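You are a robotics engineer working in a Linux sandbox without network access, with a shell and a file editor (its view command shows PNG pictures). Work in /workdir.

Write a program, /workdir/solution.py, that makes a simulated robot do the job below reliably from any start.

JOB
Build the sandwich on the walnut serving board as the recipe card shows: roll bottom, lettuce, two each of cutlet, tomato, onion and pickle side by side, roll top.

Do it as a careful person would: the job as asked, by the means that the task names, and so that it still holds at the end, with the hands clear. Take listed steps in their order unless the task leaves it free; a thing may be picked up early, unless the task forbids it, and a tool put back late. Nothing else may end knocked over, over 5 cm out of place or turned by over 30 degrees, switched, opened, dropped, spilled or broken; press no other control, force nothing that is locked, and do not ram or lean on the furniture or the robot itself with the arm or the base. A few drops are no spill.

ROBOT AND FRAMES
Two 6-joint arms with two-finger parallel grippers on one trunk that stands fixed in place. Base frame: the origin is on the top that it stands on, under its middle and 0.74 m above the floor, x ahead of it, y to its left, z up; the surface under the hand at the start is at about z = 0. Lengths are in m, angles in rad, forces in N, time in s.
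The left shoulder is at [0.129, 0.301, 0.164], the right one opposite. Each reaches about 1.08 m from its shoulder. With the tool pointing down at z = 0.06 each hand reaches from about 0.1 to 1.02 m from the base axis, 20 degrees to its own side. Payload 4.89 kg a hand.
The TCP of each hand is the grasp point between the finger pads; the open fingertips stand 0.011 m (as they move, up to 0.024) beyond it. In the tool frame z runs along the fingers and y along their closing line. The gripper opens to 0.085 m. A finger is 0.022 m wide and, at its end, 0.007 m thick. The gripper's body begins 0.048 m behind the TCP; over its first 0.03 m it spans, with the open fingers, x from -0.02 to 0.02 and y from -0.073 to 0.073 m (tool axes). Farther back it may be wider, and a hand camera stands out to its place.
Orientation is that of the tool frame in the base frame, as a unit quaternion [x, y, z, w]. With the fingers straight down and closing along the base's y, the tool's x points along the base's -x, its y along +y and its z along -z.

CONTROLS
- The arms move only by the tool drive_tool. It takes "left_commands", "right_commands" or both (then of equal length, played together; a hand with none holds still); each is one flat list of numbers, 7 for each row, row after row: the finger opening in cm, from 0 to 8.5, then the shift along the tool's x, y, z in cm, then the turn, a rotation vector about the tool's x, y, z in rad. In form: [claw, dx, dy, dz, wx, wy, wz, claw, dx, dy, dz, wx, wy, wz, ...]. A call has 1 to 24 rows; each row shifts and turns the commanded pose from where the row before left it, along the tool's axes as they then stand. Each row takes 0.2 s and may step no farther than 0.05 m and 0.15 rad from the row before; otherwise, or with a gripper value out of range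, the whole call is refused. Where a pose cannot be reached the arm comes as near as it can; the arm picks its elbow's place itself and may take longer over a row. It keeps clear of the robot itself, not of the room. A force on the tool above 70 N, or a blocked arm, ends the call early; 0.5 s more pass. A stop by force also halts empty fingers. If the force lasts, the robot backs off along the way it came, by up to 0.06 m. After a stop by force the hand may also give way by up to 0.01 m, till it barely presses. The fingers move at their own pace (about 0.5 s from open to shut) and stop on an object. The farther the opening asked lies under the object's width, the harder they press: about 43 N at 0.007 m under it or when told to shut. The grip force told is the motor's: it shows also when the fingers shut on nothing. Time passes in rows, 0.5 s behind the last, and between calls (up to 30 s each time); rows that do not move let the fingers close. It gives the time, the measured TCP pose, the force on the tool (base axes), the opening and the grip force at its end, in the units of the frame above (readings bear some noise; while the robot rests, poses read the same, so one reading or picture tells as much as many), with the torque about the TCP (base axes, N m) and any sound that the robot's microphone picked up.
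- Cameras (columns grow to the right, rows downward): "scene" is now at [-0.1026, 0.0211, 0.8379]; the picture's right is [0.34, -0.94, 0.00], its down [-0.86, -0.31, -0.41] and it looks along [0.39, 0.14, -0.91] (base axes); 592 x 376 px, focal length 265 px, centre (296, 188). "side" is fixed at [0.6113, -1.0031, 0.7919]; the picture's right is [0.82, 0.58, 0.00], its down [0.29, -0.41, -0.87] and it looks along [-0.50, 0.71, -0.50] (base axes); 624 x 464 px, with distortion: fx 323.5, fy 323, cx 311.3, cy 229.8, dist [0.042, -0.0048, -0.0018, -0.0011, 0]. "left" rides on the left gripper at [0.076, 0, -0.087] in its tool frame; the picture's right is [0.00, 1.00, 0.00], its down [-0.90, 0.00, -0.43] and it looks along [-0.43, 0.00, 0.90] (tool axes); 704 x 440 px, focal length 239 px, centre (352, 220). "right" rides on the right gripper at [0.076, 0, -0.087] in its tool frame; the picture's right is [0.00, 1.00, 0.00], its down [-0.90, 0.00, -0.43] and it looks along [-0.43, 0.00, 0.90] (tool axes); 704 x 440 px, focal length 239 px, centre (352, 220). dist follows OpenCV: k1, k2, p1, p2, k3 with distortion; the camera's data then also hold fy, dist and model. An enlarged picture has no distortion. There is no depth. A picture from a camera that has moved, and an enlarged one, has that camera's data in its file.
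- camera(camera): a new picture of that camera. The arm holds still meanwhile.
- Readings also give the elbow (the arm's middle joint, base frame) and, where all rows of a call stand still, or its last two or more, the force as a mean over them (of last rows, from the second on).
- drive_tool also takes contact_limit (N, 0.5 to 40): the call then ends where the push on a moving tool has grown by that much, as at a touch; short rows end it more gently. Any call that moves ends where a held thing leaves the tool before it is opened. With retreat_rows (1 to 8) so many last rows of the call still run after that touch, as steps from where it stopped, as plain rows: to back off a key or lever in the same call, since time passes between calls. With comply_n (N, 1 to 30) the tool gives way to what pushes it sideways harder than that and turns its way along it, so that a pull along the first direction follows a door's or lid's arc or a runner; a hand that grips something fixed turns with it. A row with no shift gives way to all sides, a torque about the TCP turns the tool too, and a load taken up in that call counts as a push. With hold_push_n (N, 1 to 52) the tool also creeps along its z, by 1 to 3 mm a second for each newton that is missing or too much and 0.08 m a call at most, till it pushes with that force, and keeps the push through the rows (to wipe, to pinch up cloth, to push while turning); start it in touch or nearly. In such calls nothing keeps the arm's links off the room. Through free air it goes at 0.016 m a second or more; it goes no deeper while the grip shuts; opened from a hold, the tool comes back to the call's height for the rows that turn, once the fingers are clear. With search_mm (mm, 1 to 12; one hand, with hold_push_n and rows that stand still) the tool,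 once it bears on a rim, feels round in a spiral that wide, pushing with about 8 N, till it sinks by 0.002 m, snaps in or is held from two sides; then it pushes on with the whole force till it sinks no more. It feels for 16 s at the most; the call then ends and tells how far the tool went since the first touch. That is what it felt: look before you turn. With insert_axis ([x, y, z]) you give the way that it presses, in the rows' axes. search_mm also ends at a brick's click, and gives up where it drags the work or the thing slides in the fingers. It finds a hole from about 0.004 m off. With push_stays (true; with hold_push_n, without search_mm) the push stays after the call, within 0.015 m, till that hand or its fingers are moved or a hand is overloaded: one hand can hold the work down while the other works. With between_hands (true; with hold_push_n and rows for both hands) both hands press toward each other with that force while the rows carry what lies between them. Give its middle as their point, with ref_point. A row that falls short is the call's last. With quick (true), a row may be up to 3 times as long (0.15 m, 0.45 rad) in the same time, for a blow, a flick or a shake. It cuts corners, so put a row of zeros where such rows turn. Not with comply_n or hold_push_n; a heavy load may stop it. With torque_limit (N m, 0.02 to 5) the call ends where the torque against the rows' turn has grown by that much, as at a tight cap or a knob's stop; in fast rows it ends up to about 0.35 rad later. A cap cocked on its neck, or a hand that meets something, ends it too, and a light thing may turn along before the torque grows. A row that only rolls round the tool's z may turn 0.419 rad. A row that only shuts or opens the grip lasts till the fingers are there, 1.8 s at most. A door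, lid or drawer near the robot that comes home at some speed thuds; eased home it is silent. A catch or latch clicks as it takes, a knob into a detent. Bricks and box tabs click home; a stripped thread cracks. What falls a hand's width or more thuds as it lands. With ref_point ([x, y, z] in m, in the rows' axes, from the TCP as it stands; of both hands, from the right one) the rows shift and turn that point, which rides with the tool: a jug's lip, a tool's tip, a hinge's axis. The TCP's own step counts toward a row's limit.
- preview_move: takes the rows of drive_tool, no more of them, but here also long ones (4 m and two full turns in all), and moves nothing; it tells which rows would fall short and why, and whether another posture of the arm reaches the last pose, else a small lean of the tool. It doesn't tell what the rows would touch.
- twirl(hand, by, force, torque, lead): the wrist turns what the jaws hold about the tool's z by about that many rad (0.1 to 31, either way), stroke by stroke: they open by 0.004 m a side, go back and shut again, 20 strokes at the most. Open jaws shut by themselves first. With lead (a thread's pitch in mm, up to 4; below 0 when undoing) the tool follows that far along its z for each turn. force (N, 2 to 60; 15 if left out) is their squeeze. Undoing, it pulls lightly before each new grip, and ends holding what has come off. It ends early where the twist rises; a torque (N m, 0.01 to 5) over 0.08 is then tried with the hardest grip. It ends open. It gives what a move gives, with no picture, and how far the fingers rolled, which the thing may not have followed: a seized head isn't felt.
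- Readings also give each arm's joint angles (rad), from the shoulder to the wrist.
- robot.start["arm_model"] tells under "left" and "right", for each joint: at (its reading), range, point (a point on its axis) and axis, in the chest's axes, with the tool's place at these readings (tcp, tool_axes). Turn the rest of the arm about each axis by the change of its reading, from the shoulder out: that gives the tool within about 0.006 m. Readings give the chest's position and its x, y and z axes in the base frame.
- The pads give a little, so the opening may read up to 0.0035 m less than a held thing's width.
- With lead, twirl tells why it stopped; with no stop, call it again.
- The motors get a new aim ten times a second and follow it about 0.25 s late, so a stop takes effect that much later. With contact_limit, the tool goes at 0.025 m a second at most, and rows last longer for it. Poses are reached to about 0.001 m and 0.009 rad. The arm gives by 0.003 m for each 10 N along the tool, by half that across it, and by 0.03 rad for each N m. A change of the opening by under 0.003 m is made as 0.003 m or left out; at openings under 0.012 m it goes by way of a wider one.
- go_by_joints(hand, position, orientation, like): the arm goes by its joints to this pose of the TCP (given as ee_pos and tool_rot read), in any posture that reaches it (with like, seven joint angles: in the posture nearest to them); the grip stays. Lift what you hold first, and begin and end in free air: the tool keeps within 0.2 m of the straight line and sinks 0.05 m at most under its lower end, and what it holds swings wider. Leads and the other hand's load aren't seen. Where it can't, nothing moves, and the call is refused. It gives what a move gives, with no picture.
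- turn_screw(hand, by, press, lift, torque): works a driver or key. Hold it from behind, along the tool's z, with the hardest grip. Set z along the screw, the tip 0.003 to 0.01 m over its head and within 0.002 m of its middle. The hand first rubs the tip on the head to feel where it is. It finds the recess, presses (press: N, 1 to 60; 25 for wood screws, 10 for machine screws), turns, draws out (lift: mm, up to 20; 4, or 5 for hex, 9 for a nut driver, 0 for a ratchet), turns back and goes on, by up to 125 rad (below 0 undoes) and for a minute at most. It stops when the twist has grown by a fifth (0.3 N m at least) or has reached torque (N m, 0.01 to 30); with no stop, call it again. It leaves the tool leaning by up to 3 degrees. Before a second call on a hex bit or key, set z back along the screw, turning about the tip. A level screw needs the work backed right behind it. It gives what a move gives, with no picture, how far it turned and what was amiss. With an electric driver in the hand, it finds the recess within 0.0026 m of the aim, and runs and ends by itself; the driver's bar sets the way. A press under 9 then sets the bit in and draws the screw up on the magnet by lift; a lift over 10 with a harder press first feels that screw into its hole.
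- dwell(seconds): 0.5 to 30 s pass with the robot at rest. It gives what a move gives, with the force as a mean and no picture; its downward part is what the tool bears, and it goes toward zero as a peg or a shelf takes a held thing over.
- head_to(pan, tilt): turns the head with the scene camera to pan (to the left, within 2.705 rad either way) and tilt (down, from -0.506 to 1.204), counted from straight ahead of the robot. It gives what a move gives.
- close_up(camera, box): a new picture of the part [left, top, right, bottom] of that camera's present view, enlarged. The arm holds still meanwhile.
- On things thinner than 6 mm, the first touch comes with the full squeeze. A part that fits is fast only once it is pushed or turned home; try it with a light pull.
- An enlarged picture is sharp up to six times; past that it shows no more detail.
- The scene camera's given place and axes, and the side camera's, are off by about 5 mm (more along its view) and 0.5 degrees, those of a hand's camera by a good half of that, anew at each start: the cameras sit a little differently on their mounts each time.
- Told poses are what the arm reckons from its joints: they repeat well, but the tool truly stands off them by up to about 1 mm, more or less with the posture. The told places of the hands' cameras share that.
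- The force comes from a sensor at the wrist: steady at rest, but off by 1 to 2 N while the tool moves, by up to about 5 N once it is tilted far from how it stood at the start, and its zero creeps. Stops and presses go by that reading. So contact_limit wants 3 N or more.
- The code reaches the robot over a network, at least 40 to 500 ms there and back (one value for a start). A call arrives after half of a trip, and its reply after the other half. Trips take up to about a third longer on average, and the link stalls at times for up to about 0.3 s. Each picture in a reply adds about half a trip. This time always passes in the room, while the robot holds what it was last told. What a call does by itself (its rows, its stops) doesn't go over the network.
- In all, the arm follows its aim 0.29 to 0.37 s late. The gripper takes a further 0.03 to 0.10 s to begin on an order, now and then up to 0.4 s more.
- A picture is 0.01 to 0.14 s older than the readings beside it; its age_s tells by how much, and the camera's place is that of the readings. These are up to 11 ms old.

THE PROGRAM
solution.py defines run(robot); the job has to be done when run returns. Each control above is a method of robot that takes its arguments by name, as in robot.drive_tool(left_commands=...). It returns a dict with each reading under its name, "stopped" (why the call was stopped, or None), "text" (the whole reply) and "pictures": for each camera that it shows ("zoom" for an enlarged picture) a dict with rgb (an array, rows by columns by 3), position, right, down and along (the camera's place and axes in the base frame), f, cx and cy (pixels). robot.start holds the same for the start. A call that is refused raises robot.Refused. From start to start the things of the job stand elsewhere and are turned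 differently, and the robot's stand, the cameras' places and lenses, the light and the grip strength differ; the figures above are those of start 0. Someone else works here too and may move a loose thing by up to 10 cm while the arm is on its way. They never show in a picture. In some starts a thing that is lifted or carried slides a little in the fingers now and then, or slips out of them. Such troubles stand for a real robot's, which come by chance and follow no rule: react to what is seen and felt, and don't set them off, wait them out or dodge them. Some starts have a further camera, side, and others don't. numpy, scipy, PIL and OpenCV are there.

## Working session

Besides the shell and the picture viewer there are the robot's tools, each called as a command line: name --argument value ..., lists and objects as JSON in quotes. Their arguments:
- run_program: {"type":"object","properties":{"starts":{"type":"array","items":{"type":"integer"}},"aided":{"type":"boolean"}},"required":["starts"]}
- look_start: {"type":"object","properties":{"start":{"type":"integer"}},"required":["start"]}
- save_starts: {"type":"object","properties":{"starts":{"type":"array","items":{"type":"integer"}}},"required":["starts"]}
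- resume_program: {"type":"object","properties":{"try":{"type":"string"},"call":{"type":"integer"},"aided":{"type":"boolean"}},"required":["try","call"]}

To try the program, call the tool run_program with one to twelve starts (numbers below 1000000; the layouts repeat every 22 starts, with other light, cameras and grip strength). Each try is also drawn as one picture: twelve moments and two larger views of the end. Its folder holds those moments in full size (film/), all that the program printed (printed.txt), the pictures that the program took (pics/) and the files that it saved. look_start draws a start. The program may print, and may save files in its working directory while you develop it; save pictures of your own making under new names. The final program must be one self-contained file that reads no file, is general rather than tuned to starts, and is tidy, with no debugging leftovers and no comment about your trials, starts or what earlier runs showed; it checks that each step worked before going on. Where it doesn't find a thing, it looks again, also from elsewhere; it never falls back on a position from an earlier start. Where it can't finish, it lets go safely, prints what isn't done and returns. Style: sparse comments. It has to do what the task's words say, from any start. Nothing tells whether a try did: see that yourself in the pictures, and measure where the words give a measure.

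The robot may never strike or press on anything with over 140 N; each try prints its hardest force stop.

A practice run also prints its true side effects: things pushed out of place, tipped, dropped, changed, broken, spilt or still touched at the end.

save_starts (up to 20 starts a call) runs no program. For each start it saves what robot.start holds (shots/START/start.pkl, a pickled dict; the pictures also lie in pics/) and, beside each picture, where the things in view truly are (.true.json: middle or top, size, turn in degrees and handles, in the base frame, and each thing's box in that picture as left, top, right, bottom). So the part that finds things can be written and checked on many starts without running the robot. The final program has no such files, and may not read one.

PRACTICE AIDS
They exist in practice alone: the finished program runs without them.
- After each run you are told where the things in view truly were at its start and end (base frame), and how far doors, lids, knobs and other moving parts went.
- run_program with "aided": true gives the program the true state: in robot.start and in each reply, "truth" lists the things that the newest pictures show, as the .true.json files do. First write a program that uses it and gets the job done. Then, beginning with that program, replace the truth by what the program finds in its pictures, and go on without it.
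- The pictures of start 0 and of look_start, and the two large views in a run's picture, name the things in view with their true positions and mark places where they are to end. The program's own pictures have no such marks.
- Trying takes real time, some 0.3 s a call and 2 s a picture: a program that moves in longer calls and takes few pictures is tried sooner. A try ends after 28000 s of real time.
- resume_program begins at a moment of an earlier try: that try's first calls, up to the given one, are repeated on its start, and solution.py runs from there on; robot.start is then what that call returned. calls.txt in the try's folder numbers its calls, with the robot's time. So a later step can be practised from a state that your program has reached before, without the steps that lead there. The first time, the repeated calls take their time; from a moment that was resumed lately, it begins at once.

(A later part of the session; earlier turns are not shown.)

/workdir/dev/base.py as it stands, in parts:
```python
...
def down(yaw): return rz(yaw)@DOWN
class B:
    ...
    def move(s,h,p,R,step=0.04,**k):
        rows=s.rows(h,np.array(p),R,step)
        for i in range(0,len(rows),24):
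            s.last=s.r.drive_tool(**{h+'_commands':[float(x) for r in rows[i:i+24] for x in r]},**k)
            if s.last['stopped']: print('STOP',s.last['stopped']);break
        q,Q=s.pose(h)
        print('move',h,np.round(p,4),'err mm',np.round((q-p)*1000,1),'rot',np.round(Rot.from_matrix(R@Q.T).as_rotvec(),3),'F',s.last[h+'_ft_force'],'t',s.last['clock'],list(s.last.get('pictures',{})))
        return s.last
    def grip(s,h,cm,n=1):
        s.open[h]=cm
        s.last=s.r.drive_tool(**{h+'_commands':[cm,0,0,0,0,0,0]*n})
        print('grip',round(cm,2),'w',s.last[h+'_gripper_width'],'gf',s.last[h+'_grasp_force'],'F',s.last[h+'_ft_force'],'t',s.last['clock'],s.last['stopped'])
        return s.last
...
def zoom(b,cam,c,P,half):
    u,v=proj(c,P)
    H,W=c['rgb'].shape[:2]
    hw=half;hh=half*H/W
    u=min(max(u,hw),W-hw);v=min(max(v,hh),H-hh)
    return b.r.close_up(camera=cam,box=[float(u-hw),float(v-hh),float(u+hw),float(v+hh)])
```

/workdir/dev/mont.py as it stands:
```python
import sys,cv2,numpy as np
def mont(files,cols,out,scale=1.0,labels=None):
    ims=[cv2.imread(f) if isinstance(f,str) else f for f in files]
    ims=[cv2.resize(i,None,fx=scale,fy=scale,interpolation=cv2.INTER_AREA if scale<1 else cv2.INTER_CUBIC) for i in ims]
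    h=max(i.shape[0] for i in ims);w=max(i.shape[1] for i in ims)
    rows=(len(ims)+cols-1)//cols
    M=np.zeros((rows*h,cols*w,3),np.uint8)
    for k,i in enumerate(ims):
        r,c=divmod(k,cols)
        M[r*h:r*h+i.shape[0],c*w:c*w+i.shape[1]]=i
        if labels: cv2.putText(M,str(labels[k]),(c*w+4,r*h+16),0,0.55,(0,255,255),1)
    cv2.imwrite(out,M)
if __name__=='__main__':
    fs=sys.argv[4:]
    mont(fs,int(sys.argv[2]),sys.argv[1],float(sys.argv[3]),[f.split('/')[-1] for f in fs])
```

```bash
cd /workdir; grep -a "^\[0\." runs/004_start0/printed.txt | sed "s/'truth.*//" | cut -c1-1100; ls runs/004_start0/pics; cd runs/004_start0/pics; python3 ../../../dev/mont.py ../../../dev/m1.png 3 0.9 $(ls *.png | grep -v ^000)
```

```text
[0.2, -0.42, 0.02] {'stopped': None, 'text': "right hand would fall short: row 6, 7, 8 (row 6: the arm would meet the robot's body; short by 0.006 m and 0.0 rad; no clear posture reaches the last pose from here; it does with the tool turned by [0.0, 0.524, 0.0] rad about the base axes)", 'right hand would fall short': "row 6, 7, 8 (row 6: the arm would meet the robot's body; short by 0.006 m and 0.0 rad; no clear posture reaches the last pose from here; it does with the tool turned by [0.0, 0.524, 0.0] rad about the base axes)", 
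[0.28, -0.42, 0.02] {'stopped': None, 'text': "right hand would fall short: row 8 (row 8: the arm would meet the robot's body; short by 0.045 m and 0.0 rad; no clear posture reaches the last pose from here; it does with the tool turned by [-0.192, 0.192, 0.0] rad about the base axes)", 'right hand would fall short': "row 8 (row 8: the arm would meet the robot's body; short by 0.045 m and 0.0 rad; no clear posture reaches the last pose from here; it does with the tool turned by [-0.192, 0.192, 0.0] rad about the base axes)", 
[0.2, 0.6, 0.02] {'stopped': None, 'text': 'right hand would fall short: row 6, 7, 8 (row 6: the arm would meet the other arm; short by 0.019 m and 0.0 rad; no clear posture reaches the last pose from here)', 'right hand would fall short': 'row 6, 7, 8 (row 6: the arm would meet the other arm; short by 0.019 m and 0.0 rad; no clear posture reaches the last pose from here)', 
[0.05, 0, 0.02] {'stopped': None, 'text': "right hand would fall short: row 8 (row 8: the arm would meet the robot's body; short by 0.06 m and 0.0 rad; no clear posture reaches the last pose from here; it does with the tool turned by [-0.367, 0.367, 0.0] rad about the base axes)", 'right hand would fall short': "row 8 (row 8: the arm would meet the robot's body; short by 0.06 m and 0.0 rad; no clear posture reaches the last pose from here; it does with the tool turned by [-0.367, 0.367, 0.0] rad about the base axes)", 
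000_left.json
000_left.png
000_right.json
000_right.png
000_scene.json
000_scene.png
000_side.json
000_side.png
001_zoom.json
001_zoom.png
002_zoom.json
002_zoom.png
004_right.json
004_right.png
005_zoom.json
005_zoom.png
013_right.json
013_right.png
015_zoom.json
015_zoom.png
029_left.json
029_left.png
030_zoom.json
030_zoom.png
```

View /workdir/dev/m1.png

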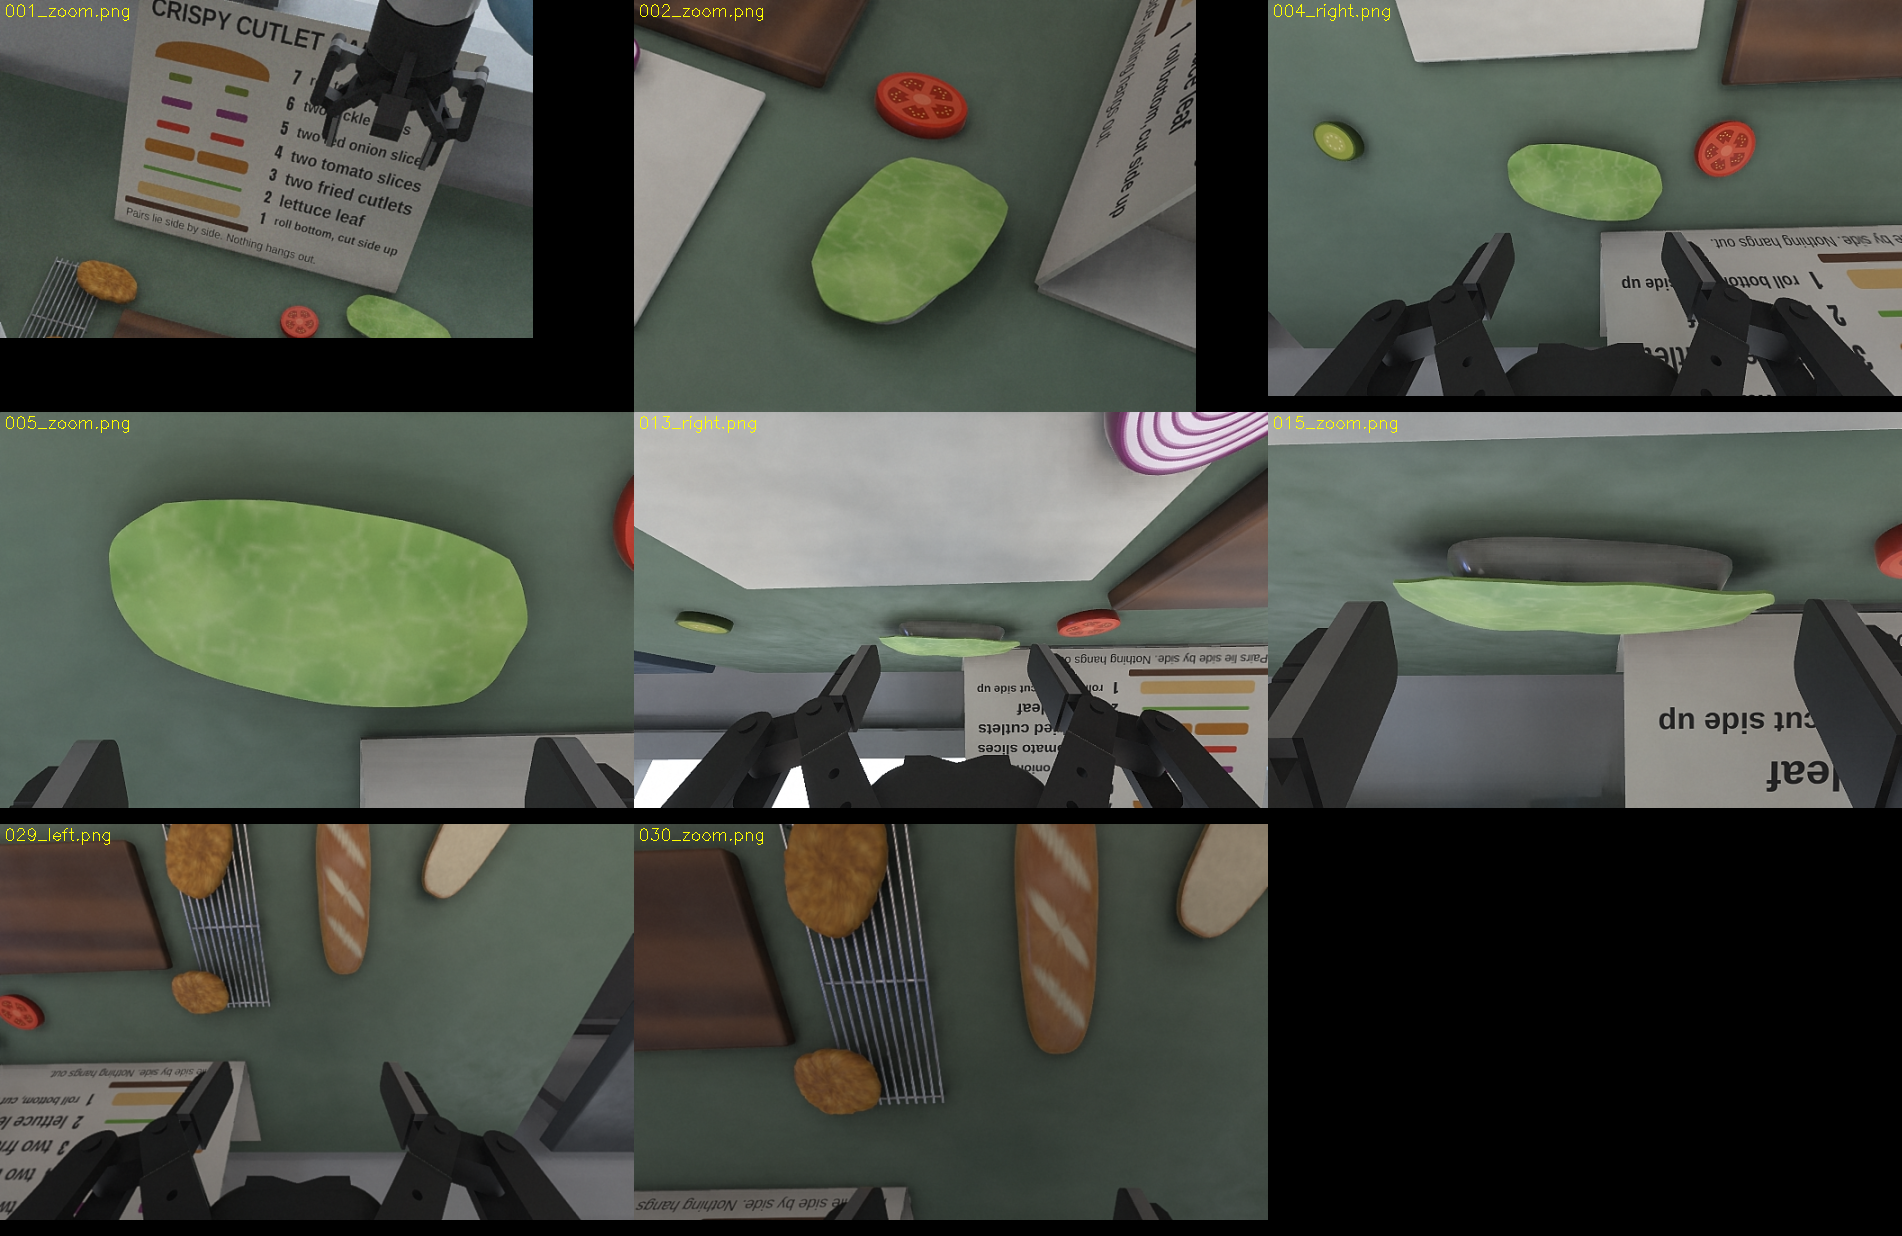

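```bash
cd /workdir; cat > dev/e2.py <<'E'
def ext(w): return 0.011+np.sqrt(.05715**2-(.0376-(.085-w)/2)**2)-.043
def T(b,name): return [t for t in b.r.start['truth'] if t['name']==name]
def run(robot):
    b=B(robot)
    h='right'
    for w in (8.5,7,5.5,4):
        b.open[h]=w
        b.move(h,[0.5,-0.22,0.04],down(0))
        b.move(h,[0.5,-0.22,0.004],down(0),step=0.003,contact_limit=3)
        print('model',ext(w/100)); r=robot.dwell(seconds=0.5); b.last=r; print(r[h+'_ee_pos'],r[h+'_ft_force'])
    b.move(h,[0.5,-0.22,0.1],down(0))
    for h,name,i,yaw,W in (('right','pickle chip',1,0,3.6),('right','tomato slice',0,0,5.2),('right','red onion slice',1,0,4.8),('left','fried cutlet',0,np.radians(57-90),5.4),('left','roll top',0,np.radians(5),5.8)):
        t=T(b,name)[i]; c=np.array(t['centre']); print('=====',name)
        if name=='roll top': c[:2]+=0.03*np.array([np.cos(yaw),np.sin(yaw)])
        b.open[h]=W+1.5
        b.move(h,[c[0],c[1],0.12],down(yaw))
        z=t['foot_top_z'][0]+ext(W/100)+0.002
        b.move(h,[c[0],c[1],z],down(yaw),step=0.02)
        for d in (0.2,0.1,0,-0.1,-0.2,-0.3,-0.4):
            r=b.grip(h,W+d)
            if r[h+'_grasp_force']>12: break
            b.open[h]=W+0.7; b.last=robot.drive_tool(**{h+'_commands':[W+0.7,0,0,0,0,0,0]})
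        robot.camera(camera=h)
        b.grip(h,W+1.5)
        b.move(h,[c[0],c[1],0.15],down(yaw))
        if name=='red onion slice': b.move(h,[0.4,-0.3,0.25],down(0))
E
cat dev/base.py dev/e2.py > solution.py
```

```text
(no output)
```

run_program --starts '[0]' --aided true

```text
start 0: the program ran to its end; ended at 176 s after 109 calls; force stops 0; side effects: none; picture: runs/005_start0/film.png
truly, at the start (base frame, m): roll bottom middle [0.234, 0.619, 0.01], turned 155.0 degrees; lettuce leaf middle [0.49, -0.094, 0.019], its own corners [[0.472, -0.031, 0.017], [0.453, -0.145, 0.018], [0.507, -0.154, 0.018], [0.528, -0.041, 0.017]], 100% lying open; fried cutlet middle [0.281, 0.338, 0.021], turned 57.0 degrees; fried cutlet middle [0.426, 0.305, 0.02], turned -169.0 degrees; tomato slice middle [0.461, 0.036, 0.005], turned -88.0 degrees; tomato slice middle [0.201, 0.169, 0.005], turned -114.0 degrees; red onion slice middle [0.135, 0.019, 0.005], turned 156.0 degrees; red onion slice middle [0.284, -0.033, 0.011], turned 64.0 degrees; pickle chip middle [0.118, -0.171, 0.005], turned -162.0 degrees; pickle chip middle [0.451, -0.323, 0.005], turned -21.0 degrees; roll top middle [0.315, 0.486, 0.013], turned 5.0 degrees; walnut serving board middle [0.338, 0.142, 0.008], turned -88.0 degrees; recipe card middle [0.646, 0.134, 0.133], turned -89.0 degrees; white prep mat middle [0.3, -0.122, 0.003], turned -88.0 degrees; small draining rack middle [0.349, 0.347, 0.007], turned -88.0 degrees
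truly, at the end (base frame, m): roll bottom middle [0.234, 0.619, 0.01], turned 155.0 degrees; lettuce leaf middle [0.49, -0.094, 0.019], its own corners [[0.472, -0.031, 0.017], [0.453, -0.145, 0.018], [0.507, -0.154, 0.018], [0.528, -0.041, 0.017]], 100% lying open; fried cutlet middle [0.281, 0.338, 0.021], turned 57.0 degrees; fried cutlet middle [0.426, 0.305, 0.02], turned -169.0 degrees; tomato slice middle [0.461, 0.037, 0.005], turned -87.0 degrees; tomato slice middle [0.201, 0.169, 0.005], turned -114.0 degrees; red onion slice middle [0.135, 0.019, 0.005], turned 156.0 degrees; red onion slice middle [0.296, -0.093, 0.011], turned 66.0 degrees; pickle chip middle [0.118, -0.171, 0.005], turned -162.0 degrees; pickle chip middle [0.451, -0.323, 0.005], turned -22.0 degrees; roll top middle [0.316, 0.486, 0.012]; walnut serving board middle [0.338, 0.142, 0.008], turned -88.0 degrees; small draining rack middle [0.349, 0.347, 0.007], turned -88.0 degrees; white prep mat middle [0.3, -0.122, 0.003], turned -88.0 degrees
 err mm [ 0.4 -0.2  0.2] rot [0.006 0.    0.   ] F [-0.5, -0.2, 0.1] t 87.3 []
move right [ 0.284  -0.033   0.0299] err mm [0.1 0.1 2.3] rot [0.002 0.    0.002] F [-2.0, -0.2, 5.9] t 89.4 []
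grip 5.0 w 0.0499 gf 0.1 F [-0.9, 1.3, 5.3] t 90.9 None
grip 4.9 w 0.0487 gf 0.0 F [-0.3, -0.2, 0.1] t 94.7 None
grip 4.8 w 0.048 gf 0.1 F [-0.2, -0.2, 0.4] t 97.5 None
grip 4.7 w 0.0468 gf 0.0 F [-0.2, -0.3, 0.4] t 100.5 None
grip 4.6 w 0.0461 gf 0.1 F [-0.1, -0.3, 0.4] t 103.6 None
grip 4.5 w 0.0449 gf 0.1 F [0.0, -0.6, 0.3] t 106.7 None
grip 4.4 w 0.0439 gf 0.1 F [-0.4, -0.2, 0.4] t 109.8 None
grip 6.3 w 0.0629 gf 0.0 F [-0.3, -0.1, 0.5] t 113.2 None
move right [ 0.284 -0.033  0.15 ] err mm [-0.4 -0.5 -2.6] rot [ 0.006 -0.004  0.002] F [-0.9, 0.1, -0.5] t 114.9 []
move right [ 0.4  -0.3   0.25] err mm [0.9 0.9 1.1] rot [0.    0.004 0.002] F [-1.0, -0.7, -0.8] t 117.6 []
===== fried cutlet
move left [0.281 0.338 0.12 ] err mm [-0.5  0.   0. ] rot [0.001 0.002 0.002] F [-0.2, 0.1, 0.5] t 120.7 []
move left [0.281  0.338  0.0357] err mm [ 0.5 -0.5  5.6] rot [ 0.004 -0.001 -0.   ] F [-0.4, 0.1, -0.9] t 122.8 []
grip 5.6 w 0.0564 gf 0.2 F [-0.3, 0.0, -0.8] t 124.3 None
grip 5.5 w 0.0552 gf 0.1 F [-0.3, 0.2, -0.8] t 127.2 None
grip 5.4 w 0.0545 gf 0.1 F [-0.4, 0.4, -0.8] t 130.0 None
grip 5.3 w 0.0533 gf 0.0 F [-0.1, -0.1, -0.8] t 132.7 None
grip 5.2 w 0.0523 gf 0.9 F [0.8, 0.0, 1.4] t 135.6 None
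grip 5.1 w 0.0504 gf 4.3 F [0.1, 0.0, 3.2] t 138.8 None
grip 5.0 w 0.0511 gf 3.1 F [-0.4, -0.4, 3.4] t 141.7 None
grip 6.9 w 0.0689 gf 0.1 F [-0.1, 0.1, -0.2] t 145.2 None
move left [0.281 0.338 0.15 ] err mm [-0.9 -0.6 -0.5] rot [-0.004 -0.001 -0.   ] F [0.0, -0.2, -0.5] t 147.0 []
===== roll top
move left [0.3449 0.4886 0.12  ] err mm [-0.6  0.8  0.1] rot [ 0.002 -0.002 -0.003] F [0.1, -0.4, -0.6] t 149.1 []
move left [0.3449 0.4886 0.0218] err mm [ 0.3 -0.5 -0.2] rot [-0.002 -0.002 -0.003] F [0.3, 0.9, -0.3] t 151.1 []
grip 6.0 w 0.06 gf 0.0 F [0.4, 0.7, -0.4] t 152.6 None
grip 5.9 w 0.0588 gf 0.0 F [0.6, 0.5, -0.4] t 155.6 None
grip 5.8 w 0.0581 gf 0.1 F [0.7, 0.7, -0.2] t 158.5 None
grip 5.7 w 0.0569 gf 0.1 F [0.3, 0.7, -0.5] t 161.4 None
grip 5.6 w 0.0559 gf 0.0 F [0.7, 0.9, -0.2] t 164.4 None
grip 5.5 w 0.0547 gf 0.3 F [0.5, 0.9, -0.4] t 167.3 None
grip 5.4 w 0.054 gf 0.1 F [0.4, 0.6, -0.3] t 170.3 None
grip 7.3 w 0.0732 gf 0.1 F [0.6, 0.4, -0.5] t 173.8 None
move left [0.3449 0.4886 0.15  ] err mm [-0.7  0.4  0.3] rot [-0.004 -0.    -0.003] F [0.2, -0.1, -0.9] t 175.7 []
```

```bash
cd /workdir; cat $(ls -d runs/* | tail -1)/printed.txt | cut -c1-170
```

```text
move right [ 0.5  -0.22  0.04] err mm [ 0.  -0.7  0.1] rot [-0.002  0.     0.   ] F [-0.3, 0.4, -0.1] t 2.9 []
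STOP stopped in row 13 (right hand): the force on the tool changed by as much as was asked; the commanded pose now lies on the row's line, as far along as the tool got
move right [ 0.5   -0.22   0.004] err mm [0.  0.2 6.8] rot [0. 0. 0.] F [-0.2, -0.7, 0.9] t 6.3 []
model 0.011039081077550902
[0.5, -0.2198, 0.0108] [-0.3, -0.8, 0.5]
move right [ 0.5  -0.22  0.04] err mm [-0.5  0.  -0.4] rot [0.    0.002 0.   ] F [-1.0, 0.1, -0.6] t 9.0 []
STOP stopped in row 10 (right hand): the force on the tool changed by as much as was asked; the commanded pose now lies on the row's line, as far along as the tool got
move right [ 0.5   -0.22   0.004] err mm [ 0.   0.2 12.7] rot [0. 0. 0.] F [-1.6, 0.2, 3.8] t 12.0 []
model 0.016580989080091812
[0.5, -0.2198, 0.0167] [-1.6, 0.0, 4.1]
move right [ 0.5  -0.22  0.04] err mm [-0.5  0.3 -0.9] rot [ 0.    -0.002  0.   ] F [0.1, -0.2, -0.9] t 15.3 []
STOP stopped in row 9 (right hand): the force on the tool changed by as much as was asked; the commanded pose now lies on the row's line, as far along as the tool got
move right [ 0.5   -0.22   0.004] err mm [-0.3  0.3 15.8] rot [ 0.    -0.002  0.   ] F [-0.7, -0.2, 1.0] t 18.0 []
model 0.020491546938530975
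[0.4997, -0.2197, 0.0198] [-0.9, -0.5, 0.7]
move right [ 0.5  -0.22  0.04] err mm [ 0.3 -0.6 -0.2] rot [ 0.    -0.002  0.   ] F [0.1, -0.2, -0.6] t 21.3 []
STOP stopped in row 8 (right hand): the force on the tool changed by as much as was asked; the commanded pose now lies on the row's line, as far along as the tool got
move right [ 0.5   -0.22   0.004] err mm [ 0.5 -0.5 18.3] rot [ 0.    -0.002  0.   ] F [-0.3, -0.5, 1.3] t 23.9 []
model 0.023119075645369816
[0.5005, -0.2205, 0.0223] [-0.3, -0.7, 1.1]
move right [ 0.5  -0.22  0.1 ] err mm [-0.4  0.4 -0.1] rot [0.006 0.008 0.   ] F [-0.6, -0.2, -0.3] t 26.8 []
===== pickle chip
move right [ 0.451 -0.323  0.12 ] err mm [-0.2  0.  -0.6] rot [-0.006  0.002  0.   ] F [-0.2, 0.1, -0.1] t 28.5 []
move right [ 0.451  -0.323   0.0256] err mm [-0.6 -0.1  0.4] rot [-0.002 -0.002  0.   ] F [-0.1, 0.4, 0.5] t 30.5 []
grip 3.8 w 0.0377 gf 0.1 F [-0.3, 0.0, 0.2] t 32.0 None
grip 3.7 w 0.0367 gf 0.0 F [-0.4, 0.0, 0.3] t 34.9 None
grip 3.6 w 0.0367 gf 0.1 F [-0.2, 0.0, 0.4] t 37.8 None
grip 3.5 w 0.0348 gf 1.2 F [-0.2, -0.3, 0.2] t 40.9 None
grip 3.4 w 0.0341 gf 0.7 F [-0.2, -0.2, 0.3] t 44.0 None
grip 3.3 w 0.0331 gf 1.2 F [-0.3, 0.2, 0.8] t 46.9 None
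grip 3.2 w 0.0324 gf 3.1 F [-0.1, 0.0, -0.7] t 50.1 stopped in row 1 (right hand): the held thing left the tool; the commanded pose is now the measured one
grip 5.1 w 0.0509 gf 0.0 F [-0.2, -0.1, -0.8] t 53.7 None
move right [ 0.451 -0.323  0.15 ] err mm [-0.6  0.   0.2] rot [0.002 0.    0.   ] F [0.1, -0.5, -0.8] t 55.6 []
===== tomato slice
move right [0.461 0.036 0.12 ] err mm [ 0.   0.4 -0.1] rot [0.002 0.    0.   ] F [-0.2, -0.5, -0.1] t 58.6 []
move right [0.461  0.036  0.0231] err mm [0.9 0.5 0.2] rot [-0.002  0.002  0.   ] F [-0.1, 0.0, 0.1] t 60.7 []
grip 5.4 w 0.054 gf 0.1 F [0.0, -0.1, 0.0] t 62.2 None
grip 5.3 w 0.0528 gf 0.0 F [0.1, -0.1, 0.0] t 64.9 None
grip 5.2 w 0.0521 gf 0.1 F [0.0, -0.2, 0.0] t 67.6 None
grip 5.1 w 0.0511 gf 0.6 F [-0.1, -0.3, 0.2] t 70.4 None
grip 5.0 w 0.0504 gf 1.1 F [0.1, -0.1, 0.5] t 73.3 None
grip 4.9 w 0.0475 gf 2.1 F [-0.1, -0.2, 0.7] t 76.5 None
grip 4.8 w 0.0487 gf 1.0 F [-0.6, -0.6, -0.3] t 79.8 stopped in row 1 (right hand): the held thing left the tool; the commanded pose is now the measured one
grip 6.7 w 0.0677 gf 0.1 F [-0.5, -0.5, -0.1] t 83.3 None
move right [0.461 0.036 0.15 ] err mm [-0.7 -0.1  0.6] rot [-0.004  0.002  0.   ] F [-0.2, -0.7, -0.4] t 85.2 []
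===== red onion slice
move right [ 0.284 -0.033  0.12 ] err mm [ 0.4 -0.2  0.2] rot [0.006 0.    0.   ] F [-0.5, -0.2, 0.1] t 87.3 []
move right [ 0.284  -0.033   0.0299] err mm [0.1 0.1 2.3] rot [0.002 0.    0.002] F [-2.0, -0.2, 5.9] t 89.4 []
grip 5.0 w 0.0499 gf 0.1 F [-0.9, 1.3, 5.3] t 90.9 None
grip 4.9 w 0.0487 gf 0.0 F [-0.3, -0.2, 0.1] t 94.7 None
grip 4.8 w 0.048 gf 0.1 F [-0.2, -0.2, 0.4] t 97.5 None
grip 4.7 w 0.0468 gf 0.0 F [-0.2, -0.3, 0.4] t 100.5 None
grip 4.6 w 0.0461 gf 0.1 F [-0.1, -0.3, 0.4] t 103.6 None
grip 4.5 w 0.0449 gf 0.1 F [0.0, -0.6, 0.3] t 106.7 None
grip 4.4 w 0.0439 gf 0.1 F [-0.4, -0.2, 0.4] t 109.8 None
grip 6.3 w 0.0629 gf 0.0 F [-0.3, -0.1, 0.5] t 113.2 None
move right [ 0.284 -0.033  0.15 ] err mm [-0.4 -0.5 -2.6] rot [ 0.006 -0.004  0.002] F [-0.9, 0.1, -0.5] t 114.9 []
move right [ 0.4  -0.3   0.25] err mm [0.9 0.9 1.1] rot [0.    0.004 0.002] F [-1.0, -0.7, -0.8] t 117.6 []
===== fried cutlet
move left [0.281 0.338 0.12 ] err mm [-0.5  0.   0. ] rot [0.001 0.002 0.002] F [-0.2, 0.1, 0.5] t 120.7 []
move left [0.281  0.338  0.0357] err mm [ 0.5 -0.5  5.6] rot [ 0.004 -0.001 -0.   ] F [-0.4, 0.1, -0.9] t 122.8 []
grip 5.6 w 0.0564 gf 0.2 F [-0.3, 0.0, -0.8] t 124.3 None
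grip 5.5 w 0.0552 gf 0.1 F [-0.3, 0.2, -0.8] t 127.2 None
grip 5.4 w 0.0545 gf 0.1 F [-0.4, 0.4, -0.8] t 130.0 None
grip 5.3 w 0.0533 gf 0.0 F [-0.1, -0.1, -0.8] t 132.7 None
grip 5.2 w 0.0523 gf 0.9 F [0.8, 0.0, 1.4] t 135.6 None
grip 5.1 w 0.0504 gf 4.3 F [0.1, 0.0, 3.2] t 138.8 None
grip 5.0 w 0.0511 gf 3.1 F [-0.4, -0.4, 3.4] t 141.7 None
grip 6.9 w 0.0689 gf 0.1 F [-0.1, 0.1, -0.2] t 145.2 None
move left [0.281 0.338 0.15 ] err mm [-0.9 -0.6 -0.5] rot [-0.004 -0.001 -0.   ] F [0.0, -0.2, -0.5] t 147.0 []
===== roll top
move left [0.3449 0.4886 0.12  ] err mm [-0.6  0.8  0.1] rot [ 0.002 -0.002 -0.003] F [0.1, -0.4, -0.6] t 149.1 []
move left [0.3449 0.4886 0.0218] err mm [ 0.3 -0.5 -0.2] rot [-0.002 -0.002 -0.003] F [0.3, 0.9, -0.3] t 151.1 []
grip 6.0 w 0.06 gf 0.0 F [0.4, 0.7, -0.4] t 152.6 None
grip 5.9 w 0.0588 gf 0.0 F [0.6, 0.5, -0.4] t 155.6 None
grip 5.8 w 0.0581 gf 0.1 F [0.7, 0.7, -0.2] t 158.5 None
grip 5.7 w 0.0569 gf 0.1 F [0.3, 0.7, -0.5] t 161.4 None
grip 5.6 w 0.0559 gf 0.0 F [0.7, 0.9, -0.2] t 164.4 None
grip 5.5 w 0.0547 gf 0.3 F [0.5, 0.9, -0.4] t 167.3 None
grip 5.4 w 0.054 gf 0.1 F [0.4, 0.6, -0.3] t 170.3 None
grip 7.3 w 0.0732 gf 0.1 F [0.6, 0.4, -0.5] t 173.8 None
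move left [0.3449 0.4886 0.15  ] err mm [-0.7  0.4  0.3] rot [-0.004 -0.    -0.003] F [0.2, -0.1, -0.9] t 175.7 []
```

```bash
cd /workdir; cat > dev/e3.py <<'E'
def ext(w): return 0.0105+np.sqrt(.05715**2-(.0376-(.085-w)/2)**2)-.043
def T(b,name): return [t for t in b.last['truth'] if t['name']==name]
def show(b,name):
    for t in T(b,name): print('   ',{k:v for k,v in t.items() if k not in('name','size','corners')})
def run(robot):
    b=B(robot); pics=robot.start['pictures']
    h='left'; t=T(b,'roll bottom')[0]; c=np.array(t['centre']); yaw=np.radians(t['yaw']-180)
    bd=T(b,'walnut serving board')[0]; bc=np.array(bd['centre']); by=np.radians(bd['yaw'])
    b.move('right',[0.45,-0.3,0.25],down(0))
    b.open[h]=7.5
    b.move(h,[c[0],c[1],0.12],down(yaw))
    r=robot.camera(camera=h); b.last['truth']=r['truth']; show(b,'roll bottom')
    z=ext(.052)+0.003
    b.move(h,[c[0],c[1],z],down(yaw),step=0.02)
    for w in (6,5.7,5.4,5.1,4.8):
        r=b.grip(h,w)
        if r[h+'_grasp_force']>2.5: break
    b.move(h,[c[0],c[1],0.08],down(yaw),step=0.02)
    r=robot.camera(camera=h); b.last['truth']=r['truth']; show(b,'roll bottom')
    b.move(h,[0.36,0.42,0.08],down(-0.8),step=0.02)
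    b.move(h,[bc[0],bc[1],0.08],down(by),step=0.02)
    b.move(h,[bc[0],bc[1],z+0.017],down(by),step=0.01)
    b.grip(h,7.2)
    b.move(h,[bc[0],bc[1],0.15],down(by))
    r=robot.camera(camera=h); b.last['truth']=r['truth']; show(b,'roll bottom')
    b.move(h,[0.4,0.5,0.25],down(0))
    h='right'; t=T(b,'lettuce leaf')[0]; c=np.array(t['centre']); yaw=np.radians(-100+180)
    b.move(h,[c[0],c[1],0.12],down(yaw))
    r=robot.camera(camera=h); b.last['truth']=r['truth']; show(b,'lettuce leaf')
    z=ext(.06)+0.009
    b.move(h,[c[0],c[1],z],down(yaw),step=0.02)
    for w in (7.4,7.1,6.8,6.5,6.2,5.9):
        r=b.grip(h,w)
        r=robot.camera(camera=h); b.last['truth']=r['truth']; show(b,'lettuce leaf')
    zoom(b,'side',pics['side'],c,45)
    b.move(h,[c[0],c[1],0.08],down(yaw),step=0.02)
    r=robot.camera(camera=h); b.last['truth']=r['truth']; show(b,'lettuce leaf')
    zoom(b,'side',pics['side'],c+[0,0,.04],45)
    b.move(h,[bc[0],bc[1],0.08],down(by+np.pi),step=0.02)
    r=robot.camera(camera=h); b.last['truth']=r['truth']; show(b,'lettuce leaf')
    b.move(h,[bc[0],bc[1],z+0.021],down(by+np.pi),step=0.01)
    r=robot.camera(camera=h); b.last['truth']=r['truth']; show(b,'lettuce leaf')
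    b.grip(h,8.5)
    b.move(h,[bc[0],bc[1],0.15],down(by+np.pi))
    r=robot.camera(camera=h); b.last['truth']=r['truth']; show(b,'lettuce leaf');show(b,'roll bottom')
    zoom(b,'side',pics['side'],bc,45)
E
cat dev/base.py dev/e3.py > solution.py
```

```text
(no output)
```

run_program --starts '[0]' --aided true

```text
start 0: the program ran to its end; ended at 87 s after 45 calls; force stops 0; side effects: none; picture: runs/006_start0/film.png
truly, at the start (base frame, m): roll bottom middle [0.234, 0.619, 0.01], turned 155.0 degrees; lettuce leaf middle [0.49, -0.094, 0.019], its own corners [[0.472, -0.031, 0.017], [0.453, -0.145, 0.018], [0.507, -0.154, 0.018], [0.528, -0.041, 0.017]], 100% lying open; fried cutlet middle [0.281, 0.338, 0.021], turned 57.0 degrees; fried cutlet middle [0.426, 0.305, 0.02], turned -169.0 degrees; tomato slice middle [0.461, 0.036, 0.005], turned -88.0 degrees; tomato slice middle [0.201, 0.169, 0.005], turned -114.0 degrees; red onion slice middle [0.135, 0.019, 0.005], turned 156.0 degrees; red onion slice middle [0.284, -0.033, 0.011], turned 64.0 degrees; pickle chip middle [0.118, -0.171, 0.005], turned -162.0 degrees; pickle chip middle [0.451, -0.323, 0.005], turned -21.0 degrees; roll top middle [0.315, 0.486, 0.013], turned 5.0 degrees; walnut serving board middle [0.338, 0.142, 0.008], turned -88.0 degrees; recipe card middle [0.646, 0.134, 0.133], turned -89.0 degrees; white prep mat middle [0.3, -0.122, 0.003], turned -88.0 degrees; small draining rack middle [0.349, 0.347, 0.007], turned -88.0 degrees
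truly, at the end (base frame, m): roll bottom middle [0.338, 0.14, 0.026], turned 92.0 degrees; lettuce leaf middle [0.336, 0.143, 0.037], its own corners [[0.303, 0.2, 0.038], [0.313, 0.084, 0.037], [0.367, 0.089, 0.038], [0.36, 0.204, 0.037]], 100% lying open; fried cutlet middle [0.281, 0.338, 0.021], turned 57.0 degrees; fried cutlet middle [0.426, 0.305, 0.02], turned -169.0 degrees; tomato slice middle [0.461, 0.036, 0.005], turned -88.0 degrees; tomato slice middle [0.201, 0.169, 0.005], turned -114.0 degrees; red onion slice middle [0.135, 0.019, 0.005], turned 156.0 degrees; red onion slice middle [0.284, -0.033, 0.011], turned 64.0 degrees; pickle chip middle [0.118, -0.171, 0.005], turned -162.0 degrees; pickle chip middle [0.451, -0.323, 0.005], turned -21.0 degrees; roll top middle [0.315, 0.486, 0.013], turned 5.0 degrees; walnut serving board middle [0.338, 0.142, 0.008], turned -88.0 degrees; small draining rack middle [0.349, 0.347, 0.007], turned -88.0 degrees; white prep mat middle [0.3, -0.122, 0.003], turned -88.0 degrees; recipe card middle [0.646, 0.134, 0.133], turned -89.0 degrees; upturned relish dish middle [0.49, -0.094, 0.01], turned -100.0 degrees
1, -0.2] t 45.0 None
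    {'centre': [0.491, -0.094, 0.02], 'top_z': 0.026, 'own_corners': [[0.473, -0.031, 0.016], [0.455, -0.145, 0.016], [0.508, -0.153, 0.017], [0.529, -0.042, 0.015]], 'lies_open': 1.0}
grip 6.8 w 0.0672 gf 0.0 F [-0.9, -0.1, -0.2] t 51.6 None
    {'centre': [0.492, -0.094, 0.02], 'top_z': 0.03, 'own_corners': [[0.474, -0.033, 0.014], [0.457, -0.145, 0.015], [0.511, -0.153, 0.017], [0.53, -0.043, 0.017]], 'lies_open': 1.0}
grip 6.5 w 0.0643 gf 0.1 F [-1.1, -0.1, -0.3] t 58.3 None
    {'centre': [0.493, -0.094, 0.02], 'top_z': 0.031, 'own_corners': [[0.475, -0.033, 0.014], [0.459, -0.145, 0.015], [0.513, -0.152, 0.017], [0.531, -0.043, 0.017]], 'lies_open': 1.0}
grip 6.2 w 0.0612 gf 0.1 F [-1.0, -0.1, -0.2] t 65.0 None
    {'centre': [0.493, -0.094, 0.021], 'top_z': 0.032, 'own_corners': [[0.476, -0.033, 0.014], [0.459, -0.145, 0.015], [0.513, -0.151, 0.016], [0.531, -0.043, 0.017]], 'lies_open': 1.0}
grip 5.9 w 0.0583 gf 0.0 F [-1.2, -0.1, -0.4] t 71.6 None
    {'centre': [0.494, -0.094, 0.021], 'top_z': 0.032, 'own_corners': [[0.476, -0.033, 0.013], [0.459, -0.145, 0.015], [0.513, -0.151, 0.015], [0.532, -0.043, 0.017]], 'lies_open': 1.0}
move right [ 0.49  -0.094  0.08 ] err mm [-0.5 -0.4 -0.3] rot [ 0.001 -0.004  0.002] F [-0.1, 0.4, -0.9] t 74.4 []
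    {'centre': [0.499, -0.092, 0.064], 'top_z': 0.084, 'own_corners': [[0.48, -0.037, 0.054], [0.475, -0.133, 0.037], [0.525, -0.143, 0.057], [0.534, -0.045, 0.068]], 'lies_open': 0.86}
move right [0.338 0.142 0.08 ] err mm [-1.  -1.2 -0.7] rot [ 0.001  0.001 -0.002] F [-0.5, -0.5, -0.2] t 79.6 []
    {'centre': [0.345, 0.144, 0.065], 'top_z': 0.084, 'own_corners': [[0.315, 0.194, 0.053], [0.329, 0.094, 0.042], [0.38, 0.098, 0.06], [0.369, 0.198, 0.065]], 'lies_open': 0.91}
move right [0.338  0.142  0.0488] err mm [0.3 0.5 0.5] rot [-0.     0.003 -0.002] F [0.0, -0.2, 0.4] t 82.0 []
    {'centre': [0.344, 0.144, 0.042], 'top_z': 0.054, 'own_corners': [[0.313, 0.201, 0.037], [0.323, 0.085, 0.037], [0.377, 0.092, 0.04], [0.368, 0.201, 0.036]], 'lies_open': 1.0}
grip 8.5 w 0.0852 gf 0.0 F [0.0, -0.3, 0.4] t 84.1 None
move right [0.338 0.142 0.15 ] err mm [-0.5 -1.   0. ] rot [-0.     0.003 -0.002] F [-0.5, -0.4, -1.3] t 85.8 []
    {'centre': [0.336, 0.143, 0.037], 'top_z': 0.04, 'own_corners': [[0.303, 0.2, 0.038], [0.313, 0.084, 0.037], [0.367, 0.089, 0.038], [0.36, 0.204, 0.037]], 'lies_open': 1.0}
    {'centre': [0.338, 0.14, 0.026], 'yaw': 92.0, 'tilt': 0, 'foot_top_z': [0.016, 0.036]}
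```

```bash
cd /workdir; D=$(ls -d runs/* | tail -1); cat $D/printed.txt | cut -c1-220; cd $D/pics;  python3 ../../../dev/mont.py ../../../dev/m1.png 4 0.65 $(ls *.png | grep -v ^000)
```

```text
move right [ 0.45 -0.3   0.25] err mm [-0.2  0.2  0.2] rot [-0.004  0.002  0.   ] F [-0.3, 0.3, -0.1] t 2.5 []
move left [0.234 0.619 0.12 ] err mm [ 0.3 -0.5  0. ] rot [-0.002  0.    -0.001] F [-0.1, 0.6, 0.4] t 5.6 []
    {'centre': [0.234, 0.619, 0.01], 'yaw': 155.0, 'tilt': 0, 'foot_top_z': [0.0, 0.02]}
move left [0.234  0.619  0.0236] err mm [ 0.  -0.3 -0. ] rot [ 0.     0.002 -0.001] F [-0.3, 0.0, 0.6] t 8.3 []
grip 6 w 0.0605 gf 0.1 F [0.0, -0.3, 0.5] t 9.7 None
grip 5.7 w 0.0571 gf 0.4 F [0.2, -0.4, 0.6] t 11.7 None
grip 5.4 w 0.0545 gf 0.7 F [0.4, -0.3, 0.7] t 13.7 None
grip 5.1 w 0.0509 gf 1.2 F [0.5, -0.3, 1.6] t 15.1 None
grip 4.8 w 0.0485 gf 2.0 F [0.1, -0.1, 1.5] t 16.6 None
move left [0.234 0.619 0.08 ] err mm [ 0.5  0.3 -0.4] rot [ 0.001 -0.004 -0.001] F [-0.1, 0.0, -1.6] t 18.2 []
    {'centre': [0.235, 0.619, 0.059], 'top_z': 0.075}
move left [0.36 0.42 0.08] err mm [-0.7  0.1  0.4] rot [-0.001 -0.002 -0.001] F [0.0, 0.4, -0.4] t 22.3 []
move left [0.338 0.142 0.08 ] err mm [-0.5  0.3  0.6] rot [0.001 0.007 0.001] F [0.4, 0.1, -0.7] t 26.2 []
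move left [0.338  0.142  0.0406] err mm [ 0.3 -0.4  0.3] rot [ 0.006 -0.003  0.001] F [0.1, -0.2, 0.2] t 28.1 []
grip 7.2 w 0.0725 gf 0.0 F [0.2, -0.3, -0.9] t 29.5 None
move left [0.338 0.142 0.15 ] err mm [ 0.  -0.6  0. ] rot [-0.004 -0.001  0.001] F [-0.2, 0.2, 0.2] t 31.2 []
    {'centre': [0.338, 0.141, 0.026], 'top_z': 0.036}
move left [0.4  0.5  0.25] err mm [-1.   0.5  0.4] rot [ 0.002 -0.002  0.002] F [-0.4, -0.1, -0.3] t 35.2 []
move right [ 0.49  -0.094  0.12 ] err mm [-0.3  0.  -0.2] rot [-0.001  0.002 -0.   ] F [-1.0, -0.3, 0.2] t 38.3 []
    {'centre': [0.49, -0.094, 0.019], 'top_z': 0.021, 'own_corners': [[0.472, -0.031, 0.017], [0.453, -0.145, 0.018], [0.507, -0.154, 0.018], [0.528, -0.041, 0.017]], 'lies_open': 1.0}
move right [ 0.49   -0.094   0.0278] err mm [0.2 0.3 0.5] rot [-0.001  0.002  0.002] F [-1.0, -0.1, -0.2] t 40.9 []
grip 7.4 w 0.0739 gf 0.1 F [-1.0, -0.1, -0.3] t 42.5 None
    {'centre': [0.49, -0.094, 0.019], 'top_z': 0.021, 'own_corners': [[0.472, -0.031, 0.017], [0.453, -0.145, 0.018], [0.507, -0.154, 0.018], [0.528, -0.041, 0.017]], 'lies_open': 1.0}
grip 7.1 w 0.0713 gf 0.1 F [-0.9, -0.1, -0.2] t 45.0 None
    {'centre': [0.491, -0.094, 0.02], 'top_z': 0.026, 'own_corners': [[0.473, -0.031, 0.016], [0.455, -0.145, 0.016], [0.508, -0.153, 0.017], [0.529, -0.042, 0.015]], 'lies_open': 1.0}
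grip 6.8 w 0.0672 gf 0.0 F [-0.9, -0.1, -0.2] t 51.6 None
    {'centre': [0.492, -0.094, 0.02], 'top_z': 0.03, 'own_corners': [[0.474, -0.033, 0.014], [0.457, -0.145, 0.015], [0.511, -0.153, 0.017], [0.53, -0.043, 0.017]], 'lies_open': 1.0}
grip 6.5 w 0.0643 gf 0.1 F [-1.1, -0.1, -0.3] t 58.3 None
    {'centre': [0.493, -0.094, 0.02], 'top_z': 0.031, 'own_corners': [[0.475, -0.033, 0.014], [0.459, -0.145, 0.015], [0.513, -0.152, 0.017], [0.531, -0.043, 0.017]], 'lies_open': 1.0}
grip 6.2 w 0.0612 gf 0.1 F [-1.0, -0.1, -0.2] t 65.0 None
    {'centre': [0.493, -0.094, 0.021], 'top_z': 0.032, 'own_corners': [[0.476, -0.033, 0.014], [0.459, -0.145, 0.015], [0.513, -0.151, 0.016], [0.531, -0.043, 0.017]], 'lies_open': 1.0}
grip 5.9 w 0.0583 gf 0.0 F [-1.2, -0.1, -0.4] t 71.6 None
    {'centre': [0.494, -0.094, 0.021], 'top_z': 0.032, 'own_corners': [[0.476, -0.033, 0.013], [0.459, -0.145, 0.015], [0.513, -0.151, 0.015], [0.532, -0.043, 0.017]], 'lies_open': 1.0}
move right [ 0.49  -0.094  0.08 ] err mm [-0.5 -0.4 -0.3] rot [ 0.001 -0.004  0.002] F [-0.1, 0.4, -0.9] t 74.4 []
    {'centre': [0.499, -0.092, 0.064], 'top_z': 0.084, 'own_corners': [[0.48, -0.037, 0.054], [0.475, -0.133, 0.037], [0.525, -0.143, 0.057], [0.534, -0.045, 0.068]], 'lies_open': 0.86}
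move right [0.338 0.142 0.08 ] err mm [-1.  -1.2 -0.7] rot [ 0.001  0.001 -0.002] F [-0.5, -0.5, -0.2] t 79.6 []
    {'centre': [0.345, 0.144, 0.065], 'top_z': 0.084, 'own_corners': [[0.315, 0.194, 0.053], [0.329, 0.094, 0.042], [0.38, 0.098, 0.06], [0.369, 0.198, 0.065]], 'lies_open': 0.91}
move right [0.338  0.142  0.0488] err mm [0.3 0.5 0.5] rot [-0.     0.003 -0.002] F [0.0, -0.2, 0.4] t 82.0 []
    {'centre': [0.344, 0.144, 0.042], 'top_z': 0.054, 'own_corners': [[0.313, 0.201, 0.037], [0.323, 0.085, 0.037], [0.377, 0.092, 0.04], [0.368, 0.201, 0.036]], 'lies_open': 1.0}
grip 8.5 w 0.0852 gf 0.0 F [0.0, -0.3, 0.4] t 84.1 None
move right [0.338 0.142 0.15 ] err mm [-0.5 -1.   0. ] rot [-0.     0.003 -0.002] F [-0.5, -0.4, -1.3] t 85.8 []
    {'centre': [0.336, 0.143, 0.037], 'top_z': 0.04, 'own_corners': [[0.303, 0.2, 0.038], [0.313, 0.084, 0.037], [0.367, 0.089, 0.038], [0.36, 0.204, 0.037]], 'lies_open': 1.0}
    {'centre': [0.338, 0.14, 0.026], 'yaw': 92.0, 'tilt': 0, 'foot_top_z': [0.016, 0.036]}
```

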